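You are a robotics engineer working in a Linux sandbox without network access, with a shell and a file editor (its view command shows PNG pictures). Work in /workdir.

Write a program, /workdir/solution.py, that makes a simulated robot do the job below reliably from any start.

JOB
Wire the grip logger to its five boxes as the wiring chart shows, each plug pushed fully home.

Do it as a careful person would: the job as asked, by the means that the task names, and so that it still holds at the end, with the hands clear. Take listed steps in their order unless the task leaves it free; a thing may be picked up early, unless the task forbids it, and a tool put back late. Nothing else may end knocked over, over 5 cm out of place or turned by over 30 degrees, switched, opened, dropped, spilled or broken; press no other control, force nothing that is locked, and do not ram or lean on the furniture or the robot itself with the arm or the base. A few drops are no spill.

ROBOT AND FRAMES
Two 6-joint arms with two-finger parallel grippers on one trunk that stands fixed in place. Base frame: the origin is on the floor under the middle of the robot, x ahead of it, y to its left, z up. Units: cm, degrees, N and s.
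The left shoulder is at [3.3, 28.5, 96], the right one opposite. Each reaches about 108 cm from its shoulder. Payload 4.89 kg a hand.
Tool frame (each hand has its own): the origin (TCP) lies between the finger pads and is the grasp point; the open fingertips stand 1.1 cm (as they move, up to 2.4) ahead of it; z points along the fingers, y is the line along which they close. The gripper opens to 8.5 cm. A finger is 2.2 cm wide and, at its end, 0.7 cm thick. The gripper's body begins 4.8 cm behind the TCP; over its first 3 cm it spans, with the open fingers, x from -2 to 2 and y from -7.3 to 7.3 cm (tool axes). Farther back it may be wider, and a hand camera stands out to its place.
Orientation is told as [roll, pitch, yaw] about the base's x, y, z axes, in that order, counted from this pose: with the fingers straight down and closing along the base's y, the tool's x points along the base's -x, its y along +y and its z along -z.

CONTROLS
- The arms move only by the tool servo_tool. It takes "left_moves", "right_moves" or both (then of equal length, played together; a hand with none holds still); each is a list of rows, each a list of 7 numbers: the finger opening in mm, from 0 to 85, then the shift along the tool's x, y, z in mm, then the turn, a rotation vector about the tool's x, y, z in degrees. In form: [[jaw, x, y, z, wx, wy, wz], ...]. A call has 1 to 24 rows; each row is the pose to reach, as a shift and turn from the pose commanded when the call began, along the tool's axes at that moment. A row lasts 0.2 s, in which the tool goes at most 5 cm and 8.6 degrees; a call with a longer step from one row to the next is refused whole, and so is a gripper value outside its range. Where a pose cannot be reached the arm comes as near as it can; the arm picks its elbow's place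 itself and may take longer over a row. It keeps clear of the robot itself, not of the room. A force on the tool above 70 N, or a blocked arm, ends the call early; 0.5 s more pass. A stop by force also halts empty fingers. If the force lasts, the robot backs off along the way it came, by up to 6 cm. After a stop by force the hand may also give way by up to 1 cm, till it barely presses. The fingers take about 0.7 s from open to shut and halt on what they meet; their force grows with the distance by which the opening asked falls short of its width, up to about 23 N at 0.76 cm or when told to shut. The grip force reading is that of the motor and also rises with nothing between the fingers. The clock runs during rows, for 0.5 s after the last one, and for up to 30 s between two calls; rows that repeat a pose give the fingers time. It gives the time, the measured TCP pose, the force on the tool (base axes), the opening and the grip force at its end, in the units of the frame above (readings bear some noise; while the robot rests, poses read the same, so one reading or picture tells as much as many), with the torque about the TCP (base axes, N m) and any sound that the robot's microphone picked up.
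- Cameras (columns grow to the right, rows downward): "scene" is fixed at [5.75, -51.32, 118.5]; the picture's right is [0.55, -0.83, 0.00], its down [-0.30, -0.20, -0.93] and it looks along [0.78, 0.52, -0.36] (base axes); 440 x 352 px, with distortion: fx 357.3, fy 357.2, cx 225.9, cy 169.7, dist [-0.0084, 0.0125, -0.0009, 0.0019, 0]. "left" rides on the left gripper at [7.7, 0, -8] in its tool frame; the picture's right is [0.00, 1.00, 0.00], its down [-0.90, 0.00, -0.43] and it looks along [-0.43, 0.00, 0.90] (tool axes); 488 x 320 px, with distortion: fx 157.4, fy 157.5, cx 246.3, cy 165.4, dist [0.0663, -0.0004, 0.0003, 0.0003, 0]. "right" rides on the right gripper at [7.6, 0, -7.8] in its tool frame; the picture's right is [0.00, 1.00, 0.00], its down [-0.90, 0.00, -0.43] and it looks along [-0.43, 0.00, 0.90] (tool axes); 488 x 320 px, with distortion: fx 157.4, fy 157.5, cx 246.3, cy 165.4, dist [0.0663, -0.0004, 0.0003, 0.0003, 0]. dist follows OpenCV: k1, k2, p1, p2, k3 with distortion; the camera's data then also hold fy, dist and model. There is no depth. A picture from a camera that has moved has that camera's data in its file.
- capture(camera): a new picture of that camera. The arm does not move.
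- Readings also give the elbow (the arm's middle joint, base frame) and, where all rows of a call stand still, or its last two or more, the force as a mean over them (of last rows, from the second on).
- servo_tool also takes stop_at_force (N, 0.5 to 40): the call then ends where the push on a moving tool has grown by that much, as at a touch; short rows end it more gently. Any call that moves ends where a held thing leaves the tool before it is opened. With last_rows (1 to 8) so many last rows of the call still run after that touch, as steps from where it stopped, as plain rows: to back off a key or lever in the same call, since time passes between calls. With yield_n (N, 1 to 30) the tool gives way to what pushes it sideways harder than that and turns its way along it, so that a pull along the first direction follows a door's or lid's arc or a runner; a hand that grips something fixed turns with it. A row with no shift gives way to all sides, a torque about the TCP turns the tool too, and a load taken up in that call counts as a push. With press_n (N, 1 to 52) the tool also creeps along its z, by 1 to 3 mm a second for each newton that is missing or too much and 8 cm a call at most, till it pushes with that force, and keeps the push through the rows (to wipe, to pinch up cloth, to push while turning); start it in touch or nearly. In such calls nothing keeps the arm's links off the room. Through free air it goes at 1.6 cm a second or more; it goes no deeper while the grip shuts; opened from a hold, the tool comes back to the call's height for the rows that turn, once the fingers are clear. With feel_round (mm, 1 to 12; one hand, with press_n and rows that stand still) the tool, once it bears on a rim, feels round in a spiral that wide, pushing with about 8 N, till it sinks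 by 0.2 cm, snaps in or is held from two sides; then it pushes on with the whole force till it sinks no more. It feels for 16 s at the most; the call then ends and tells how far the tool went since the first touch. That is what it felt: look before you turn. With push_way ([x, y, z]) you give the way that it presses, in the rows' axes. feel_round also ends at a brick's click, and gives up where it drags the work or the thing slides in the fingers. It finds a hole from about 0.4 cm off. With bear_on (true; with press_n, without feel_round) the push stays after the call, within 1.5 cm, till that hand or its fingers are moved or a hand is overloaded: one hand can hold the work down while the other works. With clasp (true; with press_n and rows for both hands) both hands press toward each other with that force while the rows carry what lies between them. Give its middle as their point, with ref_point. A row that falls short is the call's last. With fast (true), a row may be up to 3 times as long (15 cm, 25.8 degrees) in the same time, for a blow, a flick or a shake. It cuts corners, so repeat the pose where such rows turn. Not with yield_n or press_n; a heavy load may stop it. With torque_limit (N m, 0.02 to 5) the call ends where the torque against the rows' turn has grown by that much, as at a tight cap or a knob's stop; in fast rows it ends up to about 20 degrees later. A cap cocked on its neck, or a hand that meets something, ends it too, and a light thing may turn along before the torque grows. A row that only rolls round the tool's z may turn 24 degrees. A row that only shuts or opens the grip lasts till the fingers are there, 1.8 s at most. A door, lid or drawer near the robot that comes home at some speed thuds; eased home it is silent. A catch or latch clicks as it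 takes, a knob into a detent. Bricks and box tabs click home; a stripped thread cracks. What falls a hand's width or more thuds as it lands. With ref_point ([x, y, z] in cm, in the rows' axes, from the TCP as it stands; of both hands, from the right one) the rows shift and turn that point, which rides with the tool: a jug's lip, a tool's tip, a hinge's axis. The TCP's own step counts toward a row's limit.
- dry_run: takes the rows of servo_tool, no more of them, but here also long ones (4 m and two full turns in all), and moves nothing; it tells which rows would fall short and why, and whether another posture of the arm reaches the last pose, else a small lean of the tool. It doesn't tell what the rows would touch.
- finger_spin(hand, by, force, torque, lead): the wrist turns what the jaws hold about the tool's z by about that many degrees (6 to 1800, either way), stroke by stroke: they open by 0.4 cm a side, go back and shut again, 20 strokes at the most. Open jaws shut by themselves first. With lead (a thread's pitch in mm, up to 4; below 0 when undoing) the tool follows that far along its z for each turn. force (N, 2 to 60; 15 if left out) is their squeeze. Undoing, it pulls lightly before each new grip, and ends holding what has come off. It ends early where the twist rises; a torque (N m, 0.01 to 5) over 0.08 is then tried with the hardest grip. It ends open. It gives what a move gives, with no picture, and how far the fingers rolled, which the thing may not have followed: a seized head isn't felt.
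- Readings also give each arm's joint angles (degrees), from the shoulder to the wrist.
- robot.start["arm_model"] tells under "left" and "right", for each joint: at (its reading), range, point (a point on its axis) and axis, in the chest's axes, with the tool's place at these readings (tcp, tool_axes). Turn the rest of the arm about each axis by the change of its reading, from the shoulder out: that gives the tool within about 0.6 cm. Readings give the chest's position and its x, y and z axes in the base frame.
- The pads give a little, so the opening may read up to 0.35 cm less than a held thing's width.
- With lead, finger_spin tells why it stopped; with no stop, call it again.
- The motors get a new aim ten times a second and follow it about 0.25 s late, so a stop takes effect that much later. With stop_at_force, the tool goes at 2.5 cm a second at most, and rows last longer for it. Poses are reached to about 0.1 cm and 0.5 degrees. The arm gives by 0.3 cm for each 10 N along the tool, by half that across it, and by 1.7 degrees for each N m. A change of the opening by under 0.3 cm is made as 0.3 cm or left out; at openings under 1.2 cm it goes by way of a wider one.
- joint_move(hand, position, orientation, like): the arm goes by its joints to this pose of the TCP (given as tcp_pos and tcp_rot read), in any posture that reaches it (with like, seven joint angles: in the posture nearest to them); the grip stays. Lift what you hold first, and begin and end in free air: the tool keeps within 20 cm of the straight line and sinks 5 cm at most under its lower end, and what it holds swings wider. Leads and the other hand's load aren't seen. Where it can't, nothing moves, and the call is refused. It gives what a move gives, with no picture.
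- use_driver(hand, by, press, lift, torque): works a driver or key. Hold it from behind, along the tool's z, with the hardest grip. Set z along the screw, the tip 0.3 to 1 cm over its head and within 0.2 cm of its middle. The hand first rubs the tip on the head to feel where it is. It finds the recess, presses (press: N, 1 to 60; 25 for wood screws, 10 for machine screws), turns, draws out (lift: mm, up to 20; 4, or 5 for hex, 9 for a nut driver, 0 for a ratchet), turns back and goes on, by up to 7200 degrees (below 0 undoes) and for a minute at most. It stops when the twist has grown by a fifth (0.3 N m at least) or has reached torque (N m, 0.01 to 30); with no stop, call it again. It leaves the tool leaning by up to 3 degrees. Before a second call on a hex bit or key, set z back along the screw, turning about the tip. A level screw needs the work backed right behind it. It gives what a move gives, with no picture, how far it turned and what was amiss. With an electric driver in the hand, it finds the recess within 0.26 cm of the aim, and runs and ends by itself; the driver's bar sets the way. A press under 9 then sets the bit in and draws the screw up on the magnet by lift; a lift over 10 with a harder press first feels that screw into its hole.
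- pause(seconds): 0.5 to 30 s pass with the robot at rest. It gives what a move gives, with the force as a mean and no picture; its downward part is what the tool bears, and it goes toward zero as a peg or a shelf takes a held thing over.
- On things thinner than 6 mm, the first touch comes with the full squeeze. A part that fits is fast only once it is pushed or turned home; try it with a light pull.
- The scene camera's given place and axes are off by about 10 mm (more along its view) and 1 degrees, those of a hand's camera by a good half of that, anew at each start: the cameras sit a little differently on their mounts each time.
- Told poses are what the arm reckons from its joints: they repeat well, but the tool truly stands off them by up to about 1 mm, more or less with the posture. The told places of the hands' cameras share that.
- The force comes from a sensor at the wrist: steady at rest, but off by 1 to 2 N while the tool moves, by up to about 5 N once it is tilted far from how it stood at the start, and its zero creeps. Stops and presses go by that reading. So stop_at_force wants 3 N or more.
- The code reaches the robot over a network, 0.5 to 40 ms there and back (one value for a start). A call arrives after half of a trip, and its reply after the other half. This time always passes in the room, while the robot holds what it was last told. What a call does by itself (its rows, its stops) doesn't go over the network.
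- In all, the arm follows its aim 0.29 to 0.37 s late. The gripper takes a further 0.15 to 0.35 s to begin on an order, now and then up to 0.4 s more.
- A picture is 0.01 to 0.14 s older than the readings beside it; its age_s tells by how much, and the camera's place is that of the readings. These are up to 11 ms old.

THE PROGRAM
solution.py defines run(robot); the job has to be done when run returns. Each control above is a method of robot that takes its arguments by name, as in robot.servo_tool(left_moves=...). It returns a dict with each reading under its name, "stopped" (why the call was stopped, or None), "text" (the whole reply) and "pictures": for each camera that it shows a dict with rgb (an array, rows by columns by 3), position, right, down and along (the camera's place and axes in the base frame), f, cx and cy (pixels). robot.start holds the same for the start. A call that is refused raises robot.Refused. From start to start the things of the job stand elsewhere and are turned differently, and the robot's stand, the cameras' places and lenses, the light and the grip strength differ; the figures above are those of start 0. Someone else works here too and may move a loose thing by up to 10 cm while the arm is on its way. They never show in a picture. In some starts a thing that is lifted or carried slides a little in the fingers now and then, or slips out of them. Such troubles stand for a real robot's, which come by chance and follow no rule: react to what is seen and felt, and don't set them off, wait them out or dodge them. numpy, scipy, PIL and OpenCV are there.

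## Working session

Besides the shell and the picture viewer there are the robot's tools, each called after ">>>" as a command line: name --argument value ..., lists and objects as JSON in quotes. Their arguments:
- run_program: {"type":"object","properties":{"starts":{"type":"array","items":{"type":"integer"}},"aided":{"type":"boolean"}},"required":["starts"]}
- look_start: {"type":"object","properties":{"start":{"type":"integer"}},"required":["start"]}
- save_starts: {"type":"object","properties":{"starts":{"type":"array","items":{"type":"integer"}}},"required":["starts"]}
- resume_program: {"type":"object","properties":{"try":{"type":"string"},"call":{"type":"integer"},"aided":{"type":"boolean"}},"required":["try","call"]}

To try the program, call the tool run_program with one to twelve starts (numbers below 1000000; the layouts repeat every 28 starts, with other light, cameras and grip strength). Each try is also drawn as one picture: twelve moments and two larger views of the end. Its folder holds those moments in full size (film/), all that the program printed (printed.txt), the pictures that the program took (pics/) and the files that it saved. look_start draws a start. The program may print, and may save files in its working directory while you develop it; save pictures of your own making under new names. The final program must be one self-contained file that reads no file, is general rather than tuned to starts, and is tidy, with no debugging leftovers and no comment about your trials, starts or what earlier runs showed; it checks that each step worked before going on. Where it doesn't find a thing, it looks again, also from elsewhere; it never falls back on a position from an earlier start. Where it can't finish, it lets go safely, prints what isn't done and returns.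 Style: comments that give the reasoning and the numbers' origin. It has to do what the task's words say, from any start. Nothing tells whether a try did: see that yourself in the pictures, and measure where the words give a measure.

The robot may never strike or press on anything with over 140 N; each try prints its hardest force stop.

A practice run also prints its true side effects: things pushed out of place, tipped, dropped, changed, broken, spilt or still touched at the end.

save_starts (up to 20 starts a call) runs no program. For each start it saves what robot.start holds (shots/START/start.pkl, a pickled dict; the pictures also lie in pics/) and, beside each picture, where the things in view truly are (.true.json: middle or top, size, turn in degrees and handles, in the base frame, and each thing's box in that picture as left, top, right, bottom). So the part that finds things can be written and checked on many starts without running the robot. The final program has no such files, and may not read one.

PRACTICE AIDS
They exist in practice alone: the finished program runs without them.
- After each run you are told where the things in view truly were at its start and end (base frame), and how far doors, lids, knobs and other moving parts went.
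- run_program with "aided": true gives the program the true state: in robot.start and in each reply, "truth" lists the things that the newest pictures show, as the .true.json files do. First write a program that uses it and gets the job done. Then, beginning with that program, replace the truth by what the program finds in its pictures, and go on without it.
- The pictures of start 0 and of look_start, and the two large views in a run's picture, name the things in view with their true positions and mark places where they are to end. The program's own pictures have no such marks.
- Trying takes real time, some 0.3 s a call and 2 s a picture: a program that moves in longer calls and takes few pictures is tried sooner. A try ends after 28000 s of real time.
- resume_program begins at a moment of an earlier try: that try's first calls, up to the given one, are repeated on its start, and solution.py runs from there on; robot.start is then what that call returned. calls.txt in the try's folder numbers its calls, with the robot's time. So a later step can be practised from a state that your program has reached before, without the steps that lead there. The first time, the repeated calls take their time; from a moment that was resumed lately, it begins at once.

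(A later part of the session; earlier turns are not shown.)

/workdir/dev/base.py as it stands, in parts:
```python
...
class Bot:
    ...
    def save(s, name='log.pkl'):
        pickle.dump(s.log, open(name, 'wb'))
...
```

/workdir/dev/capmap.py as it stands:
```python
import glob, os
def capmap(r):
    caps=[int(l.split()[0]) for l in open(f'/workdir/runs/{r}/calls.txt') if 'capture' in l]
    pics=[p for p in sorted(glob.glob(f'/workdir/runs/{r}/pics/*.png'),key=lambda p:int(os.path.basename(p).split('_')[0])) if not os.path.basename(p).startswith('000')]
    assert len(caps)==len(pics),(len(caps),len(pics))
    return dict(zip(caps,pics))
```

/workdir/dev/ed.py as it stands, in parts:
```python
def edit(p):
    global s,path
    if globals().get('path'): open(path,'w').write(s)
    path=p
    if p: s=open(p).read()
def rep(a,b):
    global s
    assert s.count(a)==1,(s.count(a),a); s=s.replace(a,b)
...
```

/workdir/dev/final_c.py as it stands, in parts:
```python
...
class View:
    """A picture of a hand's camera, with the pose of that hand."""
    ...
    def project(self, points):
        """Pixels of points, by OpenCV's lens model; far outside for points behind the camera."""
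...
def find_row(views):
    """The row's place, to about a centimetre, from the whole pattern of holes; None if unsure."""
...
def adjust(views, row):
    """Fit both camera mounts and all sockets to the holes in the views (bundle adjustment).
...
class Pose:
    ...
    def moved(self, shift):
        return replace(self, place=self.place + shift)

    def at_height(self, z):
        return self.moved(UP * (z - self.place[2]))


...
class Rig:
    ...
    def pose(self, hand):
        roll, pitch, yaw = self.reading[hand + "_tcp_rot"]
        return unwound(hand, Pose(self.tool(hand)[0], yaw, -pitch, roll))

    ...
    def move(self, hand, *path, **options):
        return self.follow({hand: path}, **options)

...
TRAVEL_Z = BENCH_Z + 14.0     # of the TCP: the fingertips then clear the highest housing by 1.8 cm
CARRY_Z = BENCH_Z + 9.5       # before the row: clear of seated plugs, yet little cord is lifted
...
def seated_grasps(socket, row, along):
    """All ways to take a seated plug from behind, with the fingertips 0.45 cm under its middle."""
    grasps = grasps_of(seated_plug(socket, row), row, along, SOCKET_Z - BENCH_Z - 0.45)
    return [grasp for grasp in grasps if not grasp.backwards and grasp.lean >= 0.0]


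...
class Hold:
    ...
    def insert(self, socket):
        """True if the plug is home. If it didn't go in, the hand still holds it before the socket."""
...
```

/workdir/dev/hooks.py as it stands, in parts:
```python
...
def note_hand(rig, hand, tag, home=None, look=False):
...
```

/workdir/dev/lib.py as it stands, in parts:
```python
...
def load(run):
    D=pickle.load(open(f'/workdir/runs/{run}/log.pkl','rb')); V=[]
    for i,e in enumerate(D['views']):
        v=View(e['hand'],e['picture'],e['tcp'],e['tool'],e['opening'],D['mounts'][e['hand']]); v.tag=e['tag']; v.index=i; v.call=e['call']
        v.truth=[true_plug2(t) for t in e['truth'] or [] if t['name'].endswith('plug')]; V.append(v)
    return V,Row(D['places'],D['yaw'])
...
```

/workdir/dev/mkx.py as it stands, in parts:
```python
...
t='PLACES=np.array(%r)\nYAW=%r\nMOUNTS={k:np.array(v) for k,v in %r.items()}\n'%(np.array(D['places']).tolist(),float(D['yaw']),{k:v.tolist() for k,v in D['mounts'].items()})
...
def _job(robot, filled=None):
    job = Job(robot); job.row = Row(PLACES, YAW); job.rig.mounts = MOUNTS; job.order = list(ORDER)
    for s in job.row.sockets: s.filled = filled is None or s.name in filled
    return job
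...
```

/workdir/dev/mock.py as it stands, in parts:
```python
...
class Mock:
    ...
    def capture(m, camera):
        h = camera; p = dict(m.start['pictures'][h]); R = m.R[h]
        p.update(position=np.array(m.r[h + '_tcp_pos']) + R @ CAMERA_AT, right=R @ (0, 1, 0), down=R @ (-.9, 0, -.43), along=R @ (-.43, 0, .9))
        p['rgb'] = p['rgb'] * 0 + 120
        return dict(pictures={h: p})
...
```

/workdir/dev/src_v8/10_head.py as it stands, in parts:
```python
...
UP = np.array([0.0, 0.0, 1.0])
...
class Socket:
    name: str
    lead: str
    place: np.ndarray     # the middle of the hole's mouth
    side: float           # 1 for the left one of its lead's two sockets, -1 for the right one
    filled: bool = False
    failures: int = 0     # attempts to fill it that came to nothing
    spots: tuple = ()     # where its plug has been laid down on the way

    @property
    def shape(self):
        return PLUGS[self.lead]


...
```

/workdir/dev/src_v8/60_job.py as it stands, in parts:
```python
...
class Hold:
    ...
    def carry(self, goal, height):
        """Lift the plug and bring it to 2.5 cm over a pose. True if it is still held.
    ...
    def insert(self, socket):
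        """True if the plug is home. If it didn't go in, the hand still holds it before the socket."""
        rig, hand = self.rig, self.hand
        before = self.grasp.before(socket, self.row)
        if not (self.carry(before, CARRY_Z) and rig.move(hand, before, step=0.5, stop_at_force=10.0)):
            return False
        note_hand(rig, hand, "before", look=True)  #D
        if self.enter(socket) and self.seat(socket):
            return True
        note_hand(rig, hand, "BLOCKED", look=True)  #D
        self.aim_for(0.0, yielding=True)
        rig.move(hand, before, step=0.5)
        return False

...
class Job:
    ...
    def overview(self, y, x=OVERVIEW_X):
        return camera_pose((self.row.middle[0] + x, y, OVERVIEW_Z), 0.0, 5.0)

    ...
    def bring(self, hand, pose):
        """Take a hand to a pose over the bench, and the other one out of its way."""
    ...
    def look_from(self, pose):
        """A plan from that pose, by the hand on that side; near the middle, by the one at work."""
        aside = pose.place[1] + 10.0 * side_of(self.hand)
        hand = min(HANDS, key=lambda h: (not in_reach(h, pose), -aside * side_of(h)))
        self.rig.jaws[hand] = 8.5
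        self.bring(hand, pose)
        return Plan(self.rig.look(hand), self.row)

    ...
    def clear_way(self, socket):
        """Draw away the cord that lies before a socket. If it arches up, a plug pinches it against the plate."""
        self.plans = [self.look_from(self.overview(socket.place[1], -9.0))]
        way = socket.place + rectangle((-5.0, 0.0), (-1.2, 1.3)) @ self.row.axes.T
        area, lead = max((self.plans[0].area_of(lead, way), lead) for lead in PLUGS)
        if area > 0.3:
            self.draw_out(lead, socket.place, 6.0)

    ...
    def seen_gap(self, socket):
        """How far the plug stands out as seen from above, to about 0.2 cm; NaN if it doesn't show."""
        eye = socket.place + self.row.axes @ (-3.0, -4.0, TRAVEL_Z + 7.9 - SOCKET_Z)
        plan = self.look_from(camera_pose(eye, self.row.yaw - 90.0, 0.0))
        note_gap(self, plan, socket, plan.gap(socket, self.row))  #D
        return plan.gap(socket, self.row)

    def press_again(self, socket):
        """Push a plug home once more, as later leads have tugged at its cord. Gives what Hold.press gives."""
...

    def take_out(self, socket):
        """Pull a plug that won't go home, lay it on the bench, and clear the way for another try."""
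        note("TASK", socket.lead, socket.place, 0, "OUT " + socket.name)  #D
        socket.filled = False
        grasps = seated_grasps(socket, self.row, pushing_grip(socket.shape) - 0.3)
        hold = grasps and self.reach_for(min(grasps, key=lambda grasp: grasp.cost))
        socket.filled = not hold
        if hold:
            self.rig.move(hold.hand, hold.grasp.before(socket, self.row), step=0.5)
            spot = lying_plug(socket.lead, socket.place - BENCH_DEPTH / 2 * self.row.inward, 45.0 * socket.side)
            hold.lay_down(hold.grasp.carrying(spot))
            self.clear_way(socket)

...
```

View /workdir/dev/m320.png

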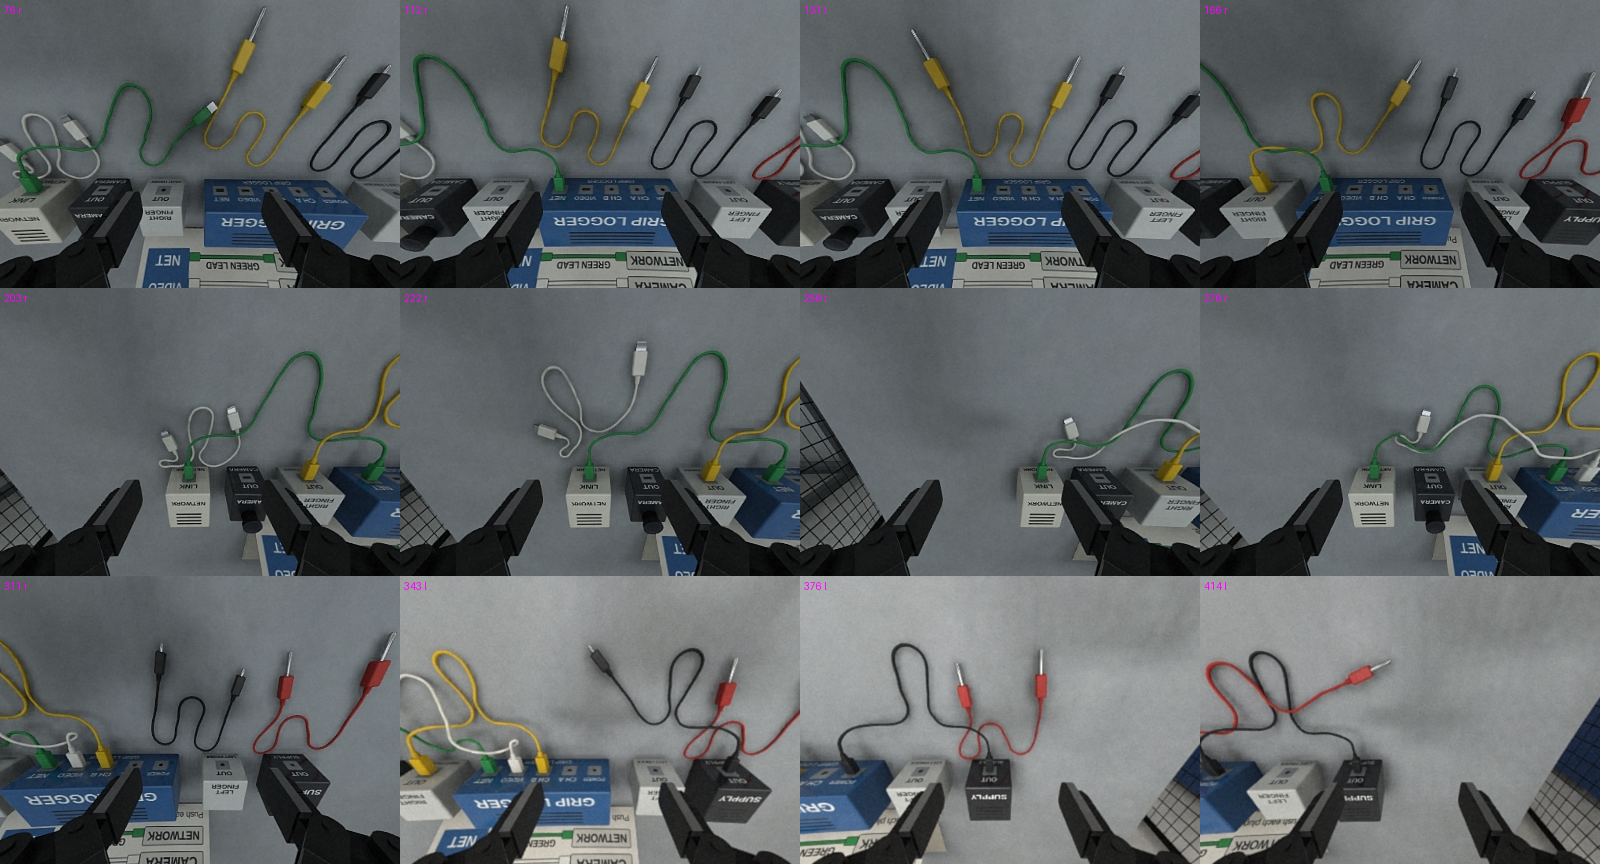

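View /workdir/dev/m2.png

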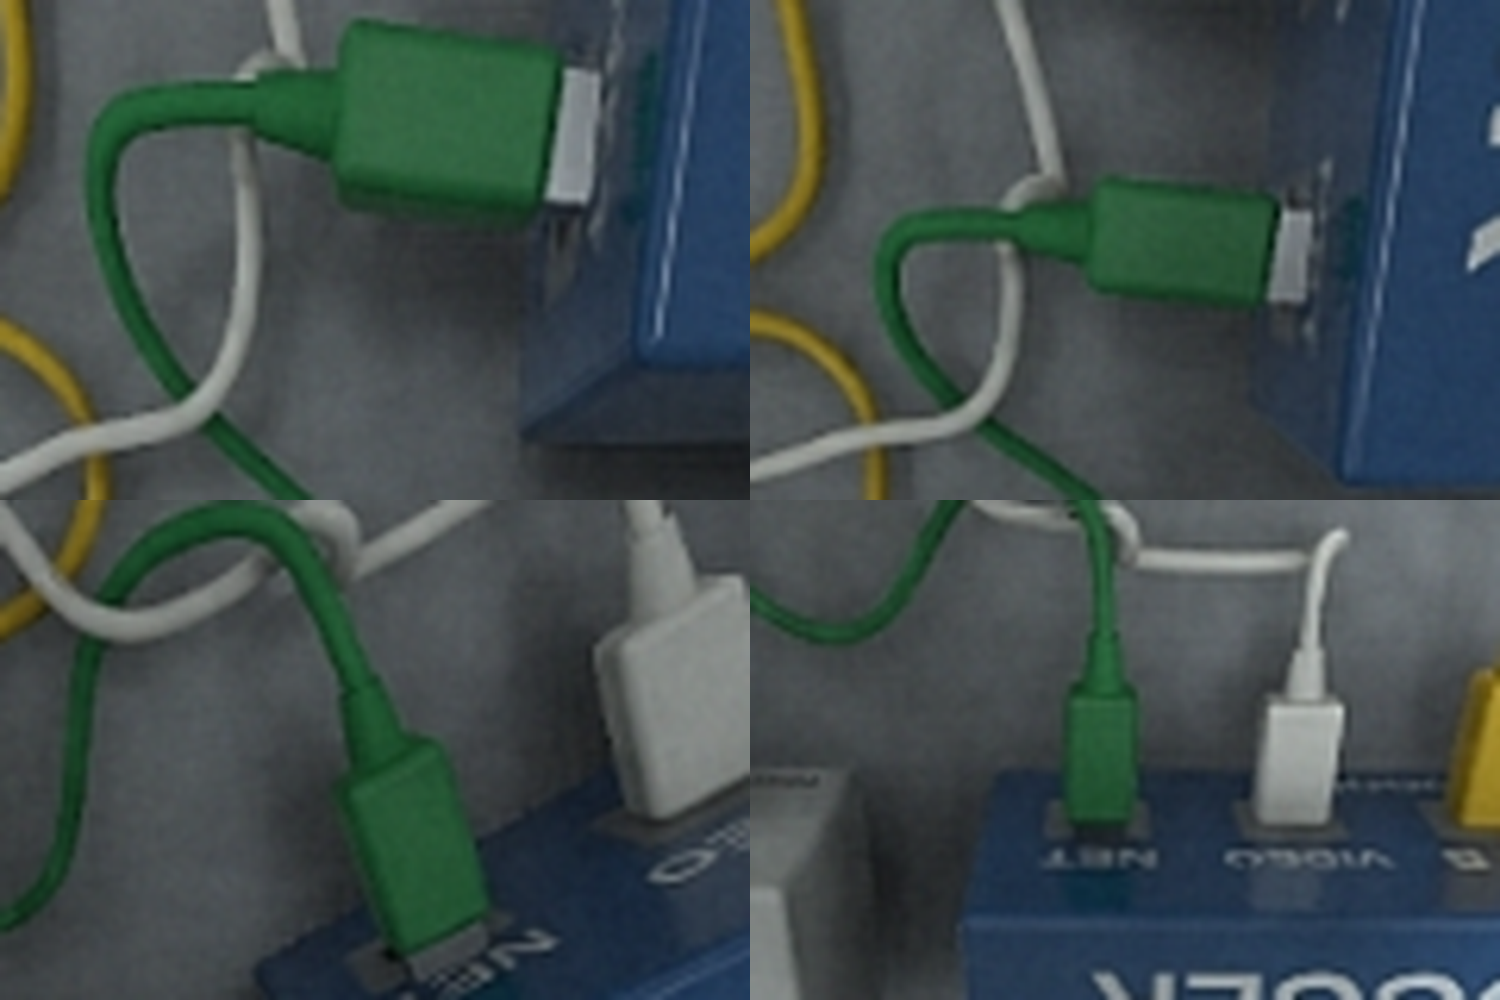

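```bash
cd /workdir && ls -t dev | head -50 | tr '\n' ' '; echo; cat dev/build.py; cat dev/ed.py; ls src; sed -n 1,200p src/40_arms* | grep -n "def \|^class " ; cat runs/040_start320/pics/002_left.json
```

```text
m2.png m320.png m.png m333.png capmap.py sheet.py src_v8 final_c.py x_press.py x_shut.py probe2.py probe.py final_b.py src_v7 mock.py fuzz.sh final_a.py src_v6 t17.py t16.py src_v5 t15.py t14.py t13.py st.sh story.py src_v4 x_rear.py mkx.py x_spike.py downs.py so.sh x_jam.py t12.py src_v3 t11.py seat.py t10.py t9.py hooks.py t8.py ed.py t7.py pitch0.py lib.py src_v2 lay.py pl.py bench_rep.py bench.py 
import glob, sys, re
text = ''.join(open(f).read().rstrip('\n') + '\n' for f in sorted(glob.glob('/workdir/src/*.py')))
text = re.sub(r'\n+(# -{20})', r'\n\n\n\1', text)
if sys.argv[1] == 'final':
    text = ''.join(l for l in text.splitlines(True) if not l.rstrip().endswith('#D'))
else:
    text += open('/workdir/dev/hooks.py').read()
    if len(sys.argv) > 2: text += '\n' + open(sys.argv[2]).read()
compile(text, 'solution.py', 'exec')
open('/workdir/solution.py', 'w').write(text)
print(len(text.splitlines()), 'lines')
def edit(p):
    global s,path
    if globals().get('path'): open(path,'w').write(s)
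    path=p
    if p: s=open(p).read()
def rep(a,b):
    global s
    assert s.count(a)==1,(s.count(a),a); s=s.replace(a,b)
def between(a,b,new):
    global s
    i=s.index(a); j=s.index(b,i) if b else len(s); s=s[:i]+new+s[j:]
10_head.py
20_view.py
30_plugs.py
40_arms.py
50_grasps.py
60_job.py
17:class Pose:
25:    def angles(self):
29:    def axes(self):
33:    def moved(self, shift):
36:    def at_height(self, z):
40:def camera_pose(eye, yaw, tilt):
46:def side_of(hand):
50:def posture(hand, pose):
64:def within_spin(hand, pose):
72:def unwound(hand, pose):
77:def in_reach(hand, *poses):
83:def gripper_points(opening):
100:class Rig:
103:    def __init__(self, robot):
109:    def width(self, hand):
112:    def force(self, hand):
115:    def tool(self, hand):
120:    def pose(self, hand):
124:    def look(self, hand):
128:    def servo(self, rows, **options):
140:    def between(hand, path, step):
153:    def follow(self, paths, step=ROW_STEP, **options):
172:    def move(self, hand, *path, **options):
175:    def is_at(self, hand, pose, slack):
178:    def nudge(self, hand, shift, count=1, **options):
183:    def set_jaws(self, hand, opening):
{"position": [66.35, 16.03, 90.95], "right": [0.0006, 1.0, -0.0043], "down": [0.5387, 0.0033, 0.8425], "along": [0.8425, -0.0029, -0.5387], "f": 157.4, "cx": 246.3, "cy": 165.4, "fy": 157.5, "dist": [0.0663, -0.0004, 0.0003, 0.0003, 0], "model": "radial", "age_s": 0.019}
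```

```bash
cd /workdir && sed -n '/^class Rig/,$p' src/40_arms*; cat src/*dev* 2>/dev/null | head -120; sed -n '/^class View/,/^def /p' src/20_view* | head -70
```

```text
class Rig:
    """Moves the hands through poses of the base frame, and takes pictures."""

    def __init__(self, robot):
        self.robot = robot
        self.reading = robot.start
        self.jaws = {hand: min(self.width(hand), 8.5) for hand in HANDS}
        self.mounts = {hand: np.zeros(6) for hand in HANDS}

    def width(self, hand):
        return self.reading[hand + "_width"]

    def force(self, hand):
        return np.array(self.reading[hand + "_contact_force"], float)

    def tool(self, hand):
        """The TCP and the tool's axes as they read."""
        turn = Rotation.from_euler("xyz", self.reading[hand + "_tcp_rot"], degrees=True)
        return np.array(self.reading[hand + "_tcp_pos"], float), turn.as_matrix() * (-1.0, 1.0, -1.0)

    def pose(self, hand):
        roll, pitch, yaw = self.reading[hand + "_tcp_rot"]
        return unwound(hand, Pose(self.tool(hand)[0], yaw, -pitch, roll))

    def look(self, hand):
        picture = self.robot.capture(camera=hand)["pictures"][hand]
        return View(hand, picture, *self.tool(hand), self.width(hand), self.mounts[hand])

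    def servo(self, rows, **options):
        """rows: for each hand, shifts (cm) and turns in its tool's axes. True if nothing stopped them."""
        moves = {hand + "_moves": [[10.0 * self.jaws[hand], *map(float, 10.0 * shift), *map(float, turn)]
                                   for shift, turn in rows[hand]] for hand in rows}
        try:
            self.reading = self.robot.servo_tool(**moves, **options)
        except self.robot.Refused:
            note("REFUSED")  #D
            return False
        return not self.reading["stopped"]

    @staticmethod
    def between(hand, path, step):
        """Poses, one row apart, along straight lines from the path's first pose through the others."""
        poses = [path[0]]
        for goal in path[1:]:
            start = poses[-1]
            shift, turn = goal.place - start.place, goal.angles - start.angles
            # The joint's limit may hold the yaw back on the way, so the rows keep some room for it.
            count = max(math.ceil(np.linalg.norm(shift) / step),
                        math.ceil((np.linalg.norm(turn) + 0.4 * abs(turn[2]) + 1.0) / ROW_TURN))
            poses += [within_spin(hand, Pose(start.place + k * shift, *(start.angles + k * turn)))
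                      for k in np.arange(1, count + 1) / count]
        return poses[1:]

    def follow(self, paths, step=ROW_STEP, **options):
        """Move hands together, each through its poses. True if they arrived."""
        steps = {hand: self.between(hand, [self.pose(hand), *path], step) for hand, path in paths.items()}
        count = max(map(len, steps.values()))
        steps = {hand: poses + poses[-1:] * (count - len(poses)) for hand, poses in steps.items()}
        for first in range(0, count, ROWS_PER_CALL):
            rows = {}
            for hand, poses in steps.items():
                tcp, axes = self.tool(hand)
                if first and not self.is_at(hand, poses[first - 1], 1.0):
                    return False
                # A further call repeats the last pose, in case the hand hasn't quite got there.
                rows[hand] = [((pose.place - tcp) @ axes,
                               Rotation.from_matrix(axes.T @ pose.axes).as_rotvec(degrees=True))
                              for pose in poses[max(first - 1, 0):first + ROWS_PER_CALL]]
            if not self.servo(rows, **options):
                return False
        return all(self.is_at(hand, poses[-1], 0.6) for hand, poses in steps.items())

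    def move(self, hand, *path, **options):
        return self.follow({hand: path}, **options)

    def is_at(self, hand, pose, slack):
        return np.linalg.norm(self.tool(hand)[0] - pose.place) < slack

    def nudge(self, hand, shift, count=1, **options):
        """Shift the hand's aim in so many rows. Unlike move, this adds to a push that is under way."""
        local = shift @ self.tool(hand)[1]
        return self.servo({hand: [(local * k / count, np.zeros(3)) for k in range(1, count + 1)]}, **options)

    def set_jaws(self, hand, opening):
        """Open or shut the fingers where they stand, and tell their width then."""
        self.jaws[hand] = opening
        self.nudge(hand, np.zeros(3), 3)
        return self.width(hand)
class View:
    """A picture of a hand's camera, with the pose of that hand."""

    def __init__(self, hand, picture, tcp, tool, opening, mount):
        self.hand, self.tcp, self.tool, self.opening = hand, tcp, tool, opening
        self.rgb = np.asarray(picture["rgb"], np.float32)
        self.told_eye = np.array(picture["position"], float)
        told = np.column_stack([picture["right"], picture["down"], picture["along"]])
        self.told_axes = Rotation.from_matrix(told).as_matrix()
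        self.focus = np.array([picture["f"], picture.get("fy", picture["f"])])
        self.centre = np.array([picture["cx"], picture["cy"]])
        self.dist = np.array(picture.get("dist", np.zeros(5)), float)
        self.set_mount(mount)

    def set_mount(self, mount):
        """mount: the camera's true shift (cm) and turn (degrees) in its told axes."""
        self.eye = self.told_eye + self.told_axes @ mount[:3]
        self.axes = self.told_axes @ Rotation.from_rotvec(mount[3:], degrees=True).as_matrix()

    def project(self, points):
        """Pixels of points, by OpenCV's lens model; far outside for points behind the camera."""
        local = (points - self.eye) @ self.axes
        depth = np.maximum(local[..., 2], 1e-3)
        x, y = np.clip(local[..., 0] / depth, -3, 3), np.clip(local[..., 1] / depth, -3, 3)
        k1, k2, p1, p2, k3 = self.dist
        r2 = np.minimum(x * x + y * y, 4.0)
        gain = 1 + r2 * (k1 + r2 * (k2 + r2 * k3))
        u = x * gain + 2 * p1 * x * y + p2 * (r2 + 2 * x * x)
        v = y * gain + 2 * p2 * x * y + p1 * (r2 + 2 * y * y)
        return np.stack([u, v], -1) * self.focus + self.centre

    def sample(self, grid):
        """The colours at a grid of points, and whether the picture shows each of them."""
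        pixels = self.project(grid).astype(np.float32)
        rows, columns = self.rgb.shape[:2]
        inside = ((pixels >= 1) & (pixels <= (columns - 2, rows - 2))).all(-1)
        colours = cv2.remap(self.rgb, pixels, None, cv2.INTER_CUBIC, borderMode=cv2.BORDER_REPLICATE)
        return np.maximum(colours, 0.0), inside & ~self.behind_fingers(grid)

    def behind_fingers(self, points):
        """Whether the gripper may be in the line of sight to each point."""
        eye = (self.eye - self.tcp) @ self.tool
        way = (points - self.eye) @ self.tool
        run = np.maximum(-way[..., 0], 1e-3)

        def crossing(x):
            share = (eye[0] - x) / run
            return np.abs(eye[1] + share * way[..., 1]), eye[2] + share * way[..., 2]

        tip, half = fingertip(self.opening), self.opening / 2
        near_y, near_z = crossing(1.3)
        far_y = crossing(-1.4)[0]
        past_tips = near_z > tip + 0.25
        between = (far_y < half - 0.15) & (near_z > -4.5)
        # The pad's outer side slopes away for 2.5 cm; above that the links spread quickly.
        above = tip - near_z
        outside = near_y > half + 1.2 + 0.45 * above + 2.2 * np.maximum(above - 2.0, 0.0)
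        return ~(past_tips | between | outside)


def plane_grid(origin, across, down, columns, rows, step):
```

```bash
cd /workdir && cat dev/x_press.py; echo ------; cat dev/mkx.py; echo -----; cat dev/probe2.py | head -60; echo -----; sed -n 1,200p dev/hooks.py | grep -n "def "; sed -n '/def gap/,/^    def /p' src/30_plugs.py; sed -n '/^class Row/,$p' src/10_head.py
```

```text
def run(robot):
    job = Job(robot)
    job.row = Row([np.array([86.5, -2.0 + o, SOCKET_Z]) for _, _, o in CHART])
    for s in job.row.sockets: s.filled = True
    S = {s.name: s for s in job.row.sockets}
    def show(tag):
        eye = S['VIDEO'].place + (-3.0, -2.0, TRAVEL_Z + 7.9 - SOCKET_Z)
        job.rig.jaws['right'] = 8.5; job.bring('right', camera_pose(eye, -90.0, 0.0))
        c = robot.capture(camera='right')
        print(tag, [(t['name'][0], t['centre'], t['yaw'], t['tilt']) for t in c['truth'] if t['name'].endswith('plug') and -12 < t['centre'][1] < -4])
    job.hand = 'right'
    show('before')
    print(job.press_again(S['NET']), len(job.hindered)); show('after NET')
    print(job.press_again(S['VIDEO']), len(job.hindered)); show('after VIDEO')
------
# python3 dev/mkx.py RUN extra.py -> build with the row of that run known as PLACES, YAW, MOUNTS
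import pickle,sys,subprocess,numpy as np
D=pickle.load(open(f'/workdir/runs/{sys.argv[1]}/log.pkl','rb'))
t='PLACES=np.array(%r)\nYAW=%r\nMOUNTS={k:np.array(v) for k,v in %r.items()}\n'%(np.array(D['places']).tolist(),float(D['yaw']),{k:v.tolist() for k,v in D['mounts'].items()})
t+='''
def _job(robot, filled=None):
    job = Job(robot); job.row = Row(PLACES, YAW); job.rig.mounts = MOUNTS; job.order = list(ORDER)
    for s in job.row.sockets: s.filled = filled is None or s.name in filled
    return job
'''
open('/tmp/x.py','w').write(t+open(sys.argv[2]).read())
subprocess.run(['python3','/workdir/dev/build.py','dev','/tmp/x.py'])
-----
import numpy as np
from PIL import Image
STAGES = (1.8, 0.0)
def run(robot):
    r = robot.start
    hand = min(('left', 'right'), key=lambda h: r[h + '_tcp_pos'][2])
    def show(tag, r):
        print(tag, r[hand + '_tcp_pos'], r[hand + '_tcp_rot'], 'F', r[hand + '_contact_force'], 'T', r[hand + '_wrist_torque'], 'w', r[hand + '_width'], r[hand + '_finger_force'], (r.get('stopped') or '')[:90])
        c = robot.capture(camera=hand)
        Image.fromarray(c['pictures'][hand]['rgb']).crop((164, 130, 324, 260)).resize((640, 520), Image.LANCZOS).save('p_%s.png' % tag)
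        tcp = np.array(r[hand + '_tcp_pos'])
        for t in c.get('truth') or []:
            if t['name'].endswith('plug') and np.linalg.norm(np.array(t['centre']) - tcp) < 6:
                print('   ', t['name'], t['centre'], t['yaw'], t['tilt'], t.get('size'))
    show('start', r)
    for k, w in enumerate(STAGES):
        r = robot.servo_tool(**{hand + '_moves': [[10 * w, 0, 0, 0, 0, 0, 0]] * 3})
        show('%d' % k, r)
-----
6:def note(*a):
9:def _true(t):
13:def _truth():
15:def note_grip(along, cost, tip, ahead):
17:def note_pick(g, direct):
19:def note_measure(fitter, single, p):
26:def note_gap(job, plan, socket, gap):
30:def note_plugs(job, view, leads):
40:def note_hand(rig, hand, tag, home=None, look=False):
51:    def __init__(s, robot): s.robot = robot; s.start = robot.start; s.Refused = robot.Refused
52:    def __getattr__(s, name):
53:        def call(**kw):
63:def _spy_look(rig, hand):
71:def _spy_init(job, robot):
75:def run(robot):
    def gap(self, socket, row):
        """How far the plug in a socket stands out from where it is home; NaN if none shows there."""
        plug = Fitter({self: self.evidence(socket.lead, self.shown)}).slide(seated_plug(socket, row, 1.0), 18)
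        # The housing's edge hides the body's front, which moves the best fit back by 0.15 cm.
        short, aside, _ = (seated_plug(socket, row, 0.15).centre - plug.centre) @ row.axes
        self.last = plug.match, short, aside  #D
        return short if plug.match > 0.2 and abs(aside) < 0.4 and short > -0.45 else np.nan


def turned(plug, *angles):
    return [replace(plug, yaw=wrap(plug.yaw + angle)) for angle in angles]


class Fitter:
    """Fits a plug's outline to the evidence of its lead in one plan or in several."""

    def __init__(self, evidence):
class Row:
    """The ten sockets and the housings that carry them. All face the same way."""

    def __init__(self, places, yaw=0.0):
        self.yaw = yaw
        self.axes = frame(yaw)
        self.inward = self.axes[:, 0]
        self.sockets = []
        for (name, lead, _), place in zip(CHART, places):
            self.sockets.append(Socket(name, lead, place, -1.0 if any(s.lead == lead for s in self.sockets) else 1.0))
        by_name = {s.name: s.place for s in self.sockets}
        self.middle = by_name["CH B"]
        self.housings = []    # the lowest and the highest corner of each, in the row's axes
        for name, behind, width, depth, height in HOUSINGS:
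            x, y, _ = by_name[name] @ self.axes
            self.housings.append((np.array([x + behind, y - width / 2, BENCH_Z]),
                                  np.array([x + behind + depth, y + width / 2, BENCH_Z + height])))

    def depth(self, points):
        """How far points lie behind the row's front (negative: before it)."""
        return (points - self.middle) @ self.inward

    def clearance(self, points):
        """Distance of each point from the nearest housing or seated plug, with what is under that."""
        blocks = list(self.housings)
        for socket in self.sockets:
            if socket.filled:
                shape, (x, y, z) = socket.shape, socket.place @ self.axes
                blocks.append((np.array([x - shape.length - RELIEF, y - shape.width / 2, BENCH_Z]),
                               np.array([x, y + shape.width / 2, z + shape.height / 2])))
        local = points @ self.axes
        return np.min([np.linalg.norm(np.maximum(np.maximum(low - local, local - high), 0.0), axis=-1)
                       for low, high in blocks], axis=0)
```

```bash
cd /workdir && cat > dev/offrow.py <<'E'
# python3 dev/offrow.py RUN -> log.pkl with the row and mounts, from the run's survey pictures
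import sys, json, pickle, importlib.util, numpy as np
from PIL import Image
sys.path.insert(0,'/workdir/dev'); from capmap import capmap
spec=importlib.util.spec_from_file_location('s','/workdir/dev/final_c.py'); S=importlib.util.module_from_spec(spec); sys.modules['s']=S; spec.loader.exec_module(S)
def view(p, mount=np.zeros(6)):
    d=json.load(open(p[:-4]+'.json')); d['rgb']=np.array(Image.open(p).convert('RGB'))
    cam=np.column_stack([d['right'],d['down'],d['along']]); loc=np.column_stack([[0,1,0],[-0.902,0,-0.431],[-0.431,0,0.902]])
    tool=cam@loc.T; tcp=np.array(d['position'])-tool@np.array([7.65,0,-7.9])
    return S.View(p.split('_')[-1][:-4],d,tcp,tool,8.5,mount)
if __name__=='__main__':
    r=sys.argv[1]; m=capmap(r); V=[view(p) for p in list(m.values())[:14]]
    row=S.find_row(V[:2]); row,mounts,ag=S.adjust(V,row)
    print(row.middle,row.yaw,mounts,ag)
    pickle.dump(dict(places=[s.place for s in row.sockets],yaw=row.yaw,mounts=mounts),open(f'/workdir/runs/{r}/log.pkl','wb'))
E
(python3 dev/offrow.py 040_start320 & python3 dev/offrow.py 041_start333; wait)
python3 - <<'E'
import sys; sys.path.insert(0,'dev')
from offrow import *
from scipy.optimize import least_squares
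m=capmap('041_start333'); D=pickle.load(open('runs/041_start333/log.pkl','rb'))
a,b=view(m[719],D['mounts']['left']),view(m[721],D['mounts']['left'])
print(D['places'][1])
for pa,pb in (((228,25.6),(224,115)),((288,93.6),(272,172)),((300,25),(290,113)),((248,70),(245,150))):
    r=least_squares(lambda p:np.r_[a.project(p)-pa,b.project(p)-pb],[78,18,76]); print(r.x.round(1),r.fun.round(1))
E
sed -n 555,580p runs/040_start320/calls.txt | tr '\n' ';'
```

```text
[86.44446783 -7.024275   77.58535539] 0.0065366429602223075 {'left': array([ 0.17430909, -0.60424728, -0.24997653, -0.47567212,  0.02599106,
        0.09411118]), 'right': array([-0.007675  ,  0.2892477 ,  0.31548708, -0.46720377,  0.74346064,
       -0.2668808 ])} {'left': 42, 'right': 41}
[86.45197073  2.88729657 77.54641596] -0.02030219298724103 {'left': array([ 0.02492737,  0.16196308,  0.34966112, -0.28583656, -0.3034458 ,
        0.04417157]), 'right': array([-0.6809766 , -0.15475311,  0.63906072, -0.27270313,  0.55576954,
       -0.66083001])} {'left': 41, 'right': 36}
[86.44742757 22.41412122 77.58216277]
[74.  20.  76.3] [-4.5  0.3  5.9 -0.4]
[79.6 26.  82.3] [-3.2 -0.4  4.2  0.5]
[73.9 28.3 75.7] [ 0.9  0.1 -1.1 -0.2]
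[77.8 22.4 79.7] [-1.7  0.   2.2 -0. ]
555 970.5 s servo_tool;556 973.6 s servo_tool;557 973.6 s capture;558 974.9 s servo_tool;559 974.9 s capture;560 976.3 s servo_tool;561 976.3 s capture;562 978.4 s servo_tool;563 978.4 s capture;564 981.8 s servo_tool;565 982.7 s servo_tool;566 985.2 s servo_tool;567 986.9 s servo_tool;568 988.2 s servo_tool;569 989.5 s servo_tool;570 990.8 s servo_tool;571 992.9 s servo_tool;572 994.6 s servo_tool;573 997.3 s servo_tool;574 998.4 s servo_tool;575 1000.9 s servo_tool;576 1002.6 s servo_tool;577 1003.9 s servo_tool;578 1005.0 s servo_tool;579 1005.9 s servo_tool;580 1007.2 s servo_tool;
```

```bash
cd /workdir && diff -rq src dev/src_v8; python3 - <<'E'
import sys; sys.path.insert(0,'dev')
from ed import *
import ed
ed.edit('src/10_head.py')
ed.rep('''    failures: int = 0 ''','''    blocked: bool = False     # a plug has failed to go home here
    failures: int = 0 ''')
ed.edit('src/60_job.py')
ed.rep('''        if not (self.carry(before, CARRY_Z) and rig.move(hand, before, step=0.5, stop_at_force=10.0)):
''','''        # A cord may arch 9 cm high. Carried low, the fingers sweep it ahead of them and against the plate.
        height = TRAVEL_Z if socket.blocked else CARRY_Z
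        if not (self.carry(before, height) and rig.move(hand, before, step=0.5, stop_at_force=10.0)):
''')
ed.rep('''        self.plans = [self.look_from(self.overview(socket.place[1], -9.0))]
''','''        socket.blocked = True
        self.plans = [self.look_from(self.overview(socket.place[1], -9.0))]
''')
ed.rep('''    def take_out(self, socket):
''','''    def level(self, socket):
        """Press the shut fingers down on a plug's rear, as far as its top would be. A cocked plug jams both ways."""
        rig, shape = self.rig, socket.shape
        for grasp in sorted(seated_grasps(socket, self.row, -shape.length / 2), key=lambda grasp: grasp.cost)[:1]:
            on_top = grasp.pose.moved((0.45 + shape.height / 2) * UP)
            rig.jaws[grasp.hand] = 0.0
            if self.bring(grasp.hand, on_top.at_height(TRAVEL_Z)):
                rig.move(grasp.hand, on_top.moved(3.5 * UP))
                rig.move(grasp.hand, on_top, step=0.4, stop_at_force=15.0)
                note_hand(rig, grasp.hand, "level %.2f" % (rig.pose(grasp.hand).place[2] - on_top.place[2]), look=True)  #D
                rig.move(grasp.hand, on_top.at_height(TRAVEL_Z))

    def take_out(self, socket):
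''')
ed.edit(None)
E
cat > dev/x_level.py <<'E'
def run(robot):
    job = _job(robot); job.hand = 'right'
    S = {s.name: s for s in job.row.sockets}
    def show(tag):
        g = job.seen_gap(S['NET'])
        c = robot.capture(camera='right')
        print(tag, g, [(t['name'][0], t['centre'], t['yaw'], t['tilt']) for t in c['truth'] if t['name'].endswith('plug') and t['centre'][1] < -9])
    show('before')
    S['NET'].filled = False
    job.level(S['NET']); show('levelled')
    print(job.press_again(S['NET'])); show('pressed')
E
sed -n 1,90p dev/hooks.py; python3 dev/mkx.py 040_start320 dev/x_level.py
```

```text
import pickle as _pk, traceback as _tb
np.set_printoptions(suppress=True, linewidth=250, precision=2)
_LOG = []; _S = {}
def note(*a):
    clock = _S['rig'].reading['clock'] if 'rig' in _S else 0
    with open('dev.txt', 'a') as f: print('%5.0f c%d' % (clock, _S.get('n', 0)), *a, file=f)
def _true(t):
    lead = t['name'].split()[0]; sh = PLUGS[lead]; yaw = wrap(t['yaw'] + 90)
    p = Plug(lead, np.array(t['centre'], float) + frame(yaw, t['tilt'] - 90)[:, 0] * (RELIEF - sh.pin) / 2, yaw); p.pitch = t['tilt'] - 90
    return p
def _truth():
    return [_true(t) for t in _S.get('truth') or [] if t['name'].endswith('plug')]
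def note_grip(along, cost, tip, ahead):
    _S['grips'] = (_S.get('grips', []) + ['%.1f:%.0f%s' % (along, cost, '^' * (tip > .3)) + ('+%.0f' % ahead if ahead > 2 else '')])[-6:]
def note_pick(g, direct):
    note('pick', g.hand[0].upper(), 'yaw%.0f' % g.pose.yaw, 't%.0f' % g.pose.tilt, 'a%.1f' % g.along, 'B' * g.backwards + 'D' * bool(direct) + 'O' * bool(g.back_out) + ('/%.0f' % g.askew if g.askew > 3 else ''), '|', *_S['grips'][-6 if g.plug.shape is JACK else -5:])
def note_measure(fitter, single, p):
    plans = list(fitter.evidence); T = [q for q in plans[-1].view.truth if q.lead == p.lead]
    s = 'v%d n%d m%.2f/%.2f p%.0f l%.2f' % (plans[0].view.index, len(plans), p.match, single.match, p.pitch, fitter.last) + ' S' * p.on_side
    if T:
        q = min(T, key=lambda q: np.linalg.norm(q.centre - p.centre))
        s += ' | true p%.0f d %s y%.0f' % (q.pitch, (p.centre - q.centre) @ frame(q.yaw), wrap(p.yaw - q.yaw))
    note('  measure', s)
def note_gap(job, plan, socket, gap):
    q = [q for q in plan.view.truth if q.lead == socket.lead and np.linalg.norm(q.centre - socket.place) < 5]
    true = (seated_plug(socket, job.row).centre - q[0].centre) if q else None
    note('gap', socket.name, 'v%d' % plan.view.index, 'm%.2f short %.2f aside %.2f' % plan.last, 'true', true)
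def note_plugs(job, view, leads):
    T = view.truth; out = []
    for p in [p for lead in leads for p in job.loose[lead]]:
        Q = [q for q in T if q.lead == p.lead]
        s = '%s(%.0f,%.0f,%.0f)%.2f' % (p.lead[0], p.centre[0], p.centre[1], p.yaw, p.match) + 'S' * p.on_side
        if Q:
            q = min(Q, key=lambda q: np.linalg.norm(q.centre - p.centre)); d = (p.centre - q.centre) @ frame(q.yaw)
            if np.linalg.norm(d) < 6 and (np.abs(d).max() > .3 or abs(wrap(p.yaw - q.yaw)) > 8): s += '[!%.1f %.1f %.1f %.0f]' % (*d, wrap(p.yaw - q.yaw))
        out.append(s)
    note('  stock v%d' % view.index, ' '.join(out))
def note_hand(rig, hand, tag, home=None, look=False):
    tcp, axes = rig.tool(hand); r = rig.reading; s = ''
    if home is not None: s += ' rel ' + str(tcp - home)
    if look:
        v = rig.look(hand); _LOG[-1]['tag'] = tag; s += ' v%d' % v.index
        Q = [q for q in v.truth if np.linalg.norm(q.centre - tcp) < (14 if tag.startswith('seated') else 5)]
        if Q:
            q = min(Q, key=lambda q: np.linalg.norm(q.centre - tcp)); yaw = r[hand + '_tcp_rot'][2]
            s += ' TRUE %s %s off %s dyaw %.0f pitch %.0f' % (q.lead, q.centre, (q.centre - tcp) @ frame(yaw), wrap(q.yaw - yaw), q.pitch)
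    note('   ', tag, tcp, 'F', rig.force(hand), 'w', rig.width(hand), (r['stopped'] or '')[:50], s)
class _Spy:
    def __init__(s, robot): s.robot = robot; s.start = robot.start; s.Refused = robot.Refused
    def __getattr__(s, name):
        def call(**kw):
            r = getattr(s.robot, name)(**kw); _S['n'] = _S.get('n', 0) + 1
            if name == 'capture': _S['truth'] = r.get('truth'); _S['pic'] = r['pictures'][kw['camera']]
            elif r.get('stopped'): note('    STOP', r['stopped'][:200])
            if name != 'capture':
                for l in r['text'].split('\n'):
                    if any(k in l for k in ('sound', 'click', 'thud', 'short', 'feel', 'felt')): note('    TEXT', l[:200])
            return r
        return call
_look = Rig.look
def _spy_look(rig, hand):
    _S['rig'] = rig
    v = _look(rig, hand); v.truth = _truth(); v.index = len(_LOG)
    p = {k: x for k, x in _S['pic'].items()}
    _LOG.append(dict(hand=hand, picture=p, tcp=v.tcp, tool=v.tool, opening=v.opening, truth=_S['truth'], call=_S['n'], tag=''))
    return v
Rig.look = _spy_look
_init = Job.__init__
def _spy_init(job, robot):
    _init(job, robot); _S['job'] = job; _S['rig'] = job.rig
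Job.__init__ = _spy_init
_run = run
def run(robot):
    try:
        _run(_Spy(robot))
    except Exception:
        note(_tb.format_exc()); print(_tb.format_exc()[-600:])
    job = _S['job']
    _pk.dump(dict(views=_LOG, mounts=job.rig.mounts, places=job.row and [s.place for s in job.row.sockets], yaw=job.row and job.row.yaw), open('log.pkl', 'wb'))
1869 lines
```

```bash
cd /workdir && sed -i 's/^def run(robot)/def _run(robot)/' dev/x_level.py && python3 dev/mkx.py 040_start320 dev/x_level.py
```

```text
1869 lines
```

>>> resume_program --try "040_start320" --call 563 --aided true

```text
start 320: the program ran to its end; ended at 1013 s after 24 calls; force stops 0; side effects: none; picture: runs/042_start320/film.png
truly, at the start (base frame, cm): black lead middle [80.3, 6.6, 74.2]; black plug middle [71.1, 3.1, 74.6], turned 76.0 degrees; black plug middle [73.9, 14.1, 74.6], turned 76.0 degrees; red lead middle [81.7, 25.7, 74.3]; red plug middle [73.2, 20.9, 74.7], turned 97.0 degrees; red plug middle [71.7, 32.2, 74.7], turned 97.0 degrees; yellow lead middle [77.6, -11.9, 74.3]; yellow plug middle [66.7, -13.8, 74.7], turned 68.0 degrees; yellow plug middle [71.0, -3.2, 74.7], turned 68.0 degrees; white lead middle [82.4, -43.7, 74.3]; white plug middle [81.3, -48.8, 74.5], turned 110.0 degrees; white plug middle [77.4, -38.1, 74.5], turned 110.0 degrees; green lead middle [77.5, -28.8, 74.3]; green plug middle [66.7, -31.5, 74.6], turned 53.0 degrees; green plug middle [75.0, -20.3, 74.6], turned 42.0 degrees
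truly, at the end (base frame, cm): black lead middle [76.9, 13.3, 75.8]; black plug middle [85.1, 1.8, 77.6], turned -89.0 degrees; black plug middle [85.1, 24.5, 77.6], turned -89.0 degrees; red lead middle [75.7, 4.4, 75.5]; red plug middle [85.9, -2.6, 77.6], turned -90.0 degrees; red plug middle [85.9, 12.5, 77.6], turned -89.0 degrees; yellow lead middle [76.4, -16.5, 75.3]; yellow plug middle [85.9, -25.5, 77.6], turned -91.0 degrees; yellow plug middle [85.9, -7.0, 77.6], turned -90.0 degrees; white lead middle [79.6, -22.5, 76.1]; white plug middle [85.0, -35.5, 77.6], turned -90.0 degrees; white plug middle [85.0, -11.4, 77.6], turned -90.0 degrees; green lead middle [80.4, -29.5, 76.4]; green plug middle [85.3, -45.5, 77.6], turned -90.0 degrees; green plug middle [84.8, -15.6, 78.8], turned -94.0 degrees; wiring chart middle [110.1, -10.5, 87.3], turned -91.0 degrees
before nan [('y', [85.9, -25.5, 77.6], -91.0, 90), ('w', [85.0, -35.5, 77.5], -90.0, 92), ('w', [85.0, -11.4, 77.6], -90.0, 90), ('g', [85.3, -45.5, 77.6], -90.0, 90), ('g', [84.8, -15.6, 78.8], -95.0, 90)]
levelled nan [('y', [85.9, -25.5, 77.6], -91.0, 90), ('w', [85.0, -35.5, 77.5], -90.0, 92), ('w', [85.0, -11.4, 77.6], -90.0, 90), ('g', [85.3, -45.5, 77.6], -90.0, 90), ('g', [84.8, -15.6, 78.8], -95.0, 90)]
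0.6279677893456298
pressed nan [('y', [85.9, -25.5, 77.6], -91.0, 90), ('w', [85.0, -35.5, 77.6], -90.0, 91), ('w', [85.0, -11.4, 77.6], -90.0, 90), ('g', [85.3, -45.5, 77.6], -90.0, 90), ('g', [84.8, -15.6, 78.8], -94.0, 90)]
```

```bash
cd /workdir; cat runs/042_start320/dev.txt; ls runs/042_start320 runs/042_start320/pics | grep -v json | tr '\n' ' '
```

```text
  980 c2 gap NET v0 m0.64 short 0.47 aside -0.67 true [ 0.42 -0.21 -1.21]
  985 c6     STOP stopped in row 9 (right hand): the force on the tool changed by as much as was asked; the commanded pose now lies on the row's line, as far along as the tool got
  988 c7     level 1.16 [ 83.66 -15.85  81.95] F [0.1 0.9 2.1] w 0.0 stopped in row 9 (right hand): the force on the to  v1 TRUE green [ 84.75 -15.6   78.8 ] off [ 1.09  0.25 -3.15] dyaw -5 pitch 0
  992 c10 gap NET v2 m0.64 short 0.45 aside -0.61 true [ 0.42 -0.21 -1.21]
  992 c11 TASK green [ 86.47 -15.81  77.59] 0 AGAIN NET
 1000 c14     down [ 81.96 -15.8   79.49] F [0.6 0.1 1.1] w 2.59  
 1002 c15     soft 0.06 2.7 0.95
 1004 c17     push 0.63 24.5 1.01 2 [ 0.  -1.   2.3]
 1004 c18     pressed [ 82.14 -15.64  79.48] F [-24.1   2.9   2.9] w 1.01   v3 TRUE green [ 84.75 -15.6   78.8 ] off [ 2.61  0.06 -0.68] dyaw -5 pitch 0
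 1012 c23 gap NET v4 m0.70 short 0.50 aside -0.60 true [ 0.42 -0.21 -1.21]
runs/042_start320: calls.txt dev.txt film film.png log.pkl pics printed.txt solution.py  runs/042_start320/pics: 616_right.png 618_right.png 619_right.png 623_right.png 626_right.png 627_right.png 634_right.png 639_right.png 640_right.png 
```

```bash
cd /workdir && python3 - <<'E'
L=[l.split() for l in open('runs/040_start320/calls.txt')]
t={int(l[0]):float(l[1]) for l in L}
print(' '.join('%d:%.1f'%(n,t[n]-t[n-1]) for n in range(440,558)))
print(' '.join('%d:%.1f'%(n,t[n]-t[n-1]) for n in range(563,690)))
E
python3 -c "
import sys; sys.path.insert(0,'dev')
from capmap import capmap
from PIL import Image
m=capmap('040_start320')
M=Image.new('RGB',(1500,500))
for i,(n,box) in enumerate([(311,(30,130,180,230)),(343,(50,130,200,230))]):
    M.paste(Image.open(m[n]).convert('RGB').crop(box).resize((750,500),Image.LANCZOS),(750*(i%2),500*(i//2)))
M.save('dev/m2.png')
"; sed -n '/def area_of/,/^    def /p;/def clutter/,/^    def /p' src/30_plugs.py
```

```text
440:1.3 441:1.3 442:1.7 443:1.7 444:1.3 445:1.1 446:1.7 447:1.5 448:1.9 449:1.1 450:2.3 451:1.7 452:1.3 453:1.1 454:0.9 455:1.3 456:1.7 457:1.5 458:1.7 459:1.2 460:2.5 461:1.7 462:1.3 463:1.1 464:0.9 465:0.9 466:1.3 467:1.7 468:1.5 469:3.1 470:0.9 471:2.5 472:1.9 473:1.3 474:1.1 475:0.9 476:1.3 477:1.9 478:1.5 479:1.8 480:1.1 481:2.3 482:1.7 483:1.3 484:1.1 485:1.3 486:1.7 487:1.5 488:1.3 489:1.1 490:2.5 491:1.9 492:2.3 493:2.0 494:0.9 495:0.9 496:1.3 497:2.5 498:1.5 499:0.9 500:1.1 501:2.5 502:2.6 503:1.3 504:0.9 505:0.9 506:1.3 507:2.3 508:1.5 509:2.3 510:1.1 511:2.5 512:1.7 513:1.3 514:1.1 515:0.9 516:1.3 517:1.9 518:1.5 519:2.4 520:1.1 521:2.2 522:1.8 523:1.2 524:1.1 525:1.3 526:1.7 527:1.3 528:2.0 529:1.1 530:2.5 531:1.9 532:1.3 533:1.1 534:0.9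 535:1.3 536:1.9 537:1.5 538:3.9 539:2.0 540:2.5 541:1.7 542:1.3 543:1.1 544:1.3 545:1.7 546:1.5 547:2.0 548:1.1 549:2.3 550:1.7 551:2.2 552:1.8 553:1.3 554:1.7 555:1.3 556:3.1 557:0.0
563:0.0 564:3.4 565:0.9 566:2.5 567:1.7 568:1.3 569:1.3 570:1.3 571:2.1 572:1.7 573:2.7 574:1.1 575:2.5 576:1.7 577:1.3 578:1.1 579:0.9 580:1.3 581:1.9 582:1.3 583:1.6 584:1.0 585:2.4 586:1.6 587:1.4 588:1.0 589:1.4 590:1.7 591:1.2 592:3.3 593:1.1 594:2.5 595:1.7 596:1.3 597:1.1 598:0.9 599:1.3 600:1.9 601:1.3 602:1.8 603:1.1 604:2.6 605:1.7 606:1.3 607:1.1 608:1.3 609:1.7 610:1.5 611:1.4 612:0.9 613:2.5 614:1.9 615:1.9 616:0.9 617:1.3 618:2.3 619:1.4 620:2.1 621:1.1 622:2.3 623:1.7 624:1.3 625:1.1 626:1.3 627:1.7 628:1.5 629:2.4 630:1.0 631:2.6 632:1.7 633:1.3 634:1.0 635:0.9 636:1.3 637:1.7 638:1.3 639:2.0 640:1.1 641:2.5 642:1.7 643:1.3 644:1.1 645:0.9 646:0.9 647:1.3 648:2.1 649:1.3 650:3.9 651:1.1 652:3.4 653:1.7 654:1.3 655:1.3 656:1.3 657:1.7 658:1.3 659:2.0 660:1.0 661:2.3 662:1.7 663:1.3 664:1.1 665:1.3 666:1.7 667:1.5 668:3.1 669:0.1 670:1.6 671:0.0 672:1.3 673:0.1 674:1.9 675:0.0 676:3.5 677:1.0 678:2.5 679:1.7 680:1.3 681:1.3 682:1.3 683:1.7 684:1.9 685:1.7 686:1.3 687:1.8 688:0.0 689:4.0
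    def clutter(self, points, plug):
        """How much of any lead, the plug apart, there is at points of the bench; NaN where unseen."""
        body, relief, cord, pin = plug.parts()
        whole, chrome = self.covered_by([body, relief, cord, pin], 0.2), self.covered_by([pin], 0.2)
        # Chrome shows white and black, and the shadow right at a plug's foot is black too.
        mistaken = {"white": chrome, "black": chrome | (whole & ~self.covered_by([body], 0.0)), plug.lead: whole}
        clutter = np.max([self.surely(lead) * ~mistaken.get(lead, np.False_) for lead in PLUGS], axis=0)
        # Where the top lacks its colour, a cord lies over it. Sheen alone does that to a black one.
        top = cv2.erode(self.covered_by([body[:4]], 0.0).astype(np.uint8), disc(0.6)) > 0
        if plug.lead != "black" and top.any():
            own = np.median(self.tint[top], axis=0)
            odd = ramp(np.linalg.norm(self.tint - own, axis=-1) / np.linalg.norm(own), 0.22, 0.4)
            clutter = np.maximum(clutter, odd * top)
        clutter[~self.shown] = np.nan
        return self.values_at(clutter, points[..., :2])

    def area_of(self, lead, points):
    def area_of(self, lead, points):
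        """How many square centimetres of a lead show at points that are 1 mm apart."""
        return np.nansum(self.values_at(self.surely(lead) * self.unseated, self.cast(points))) * PLAN_STEP ** 2

    def is_looped(self, plug):
```

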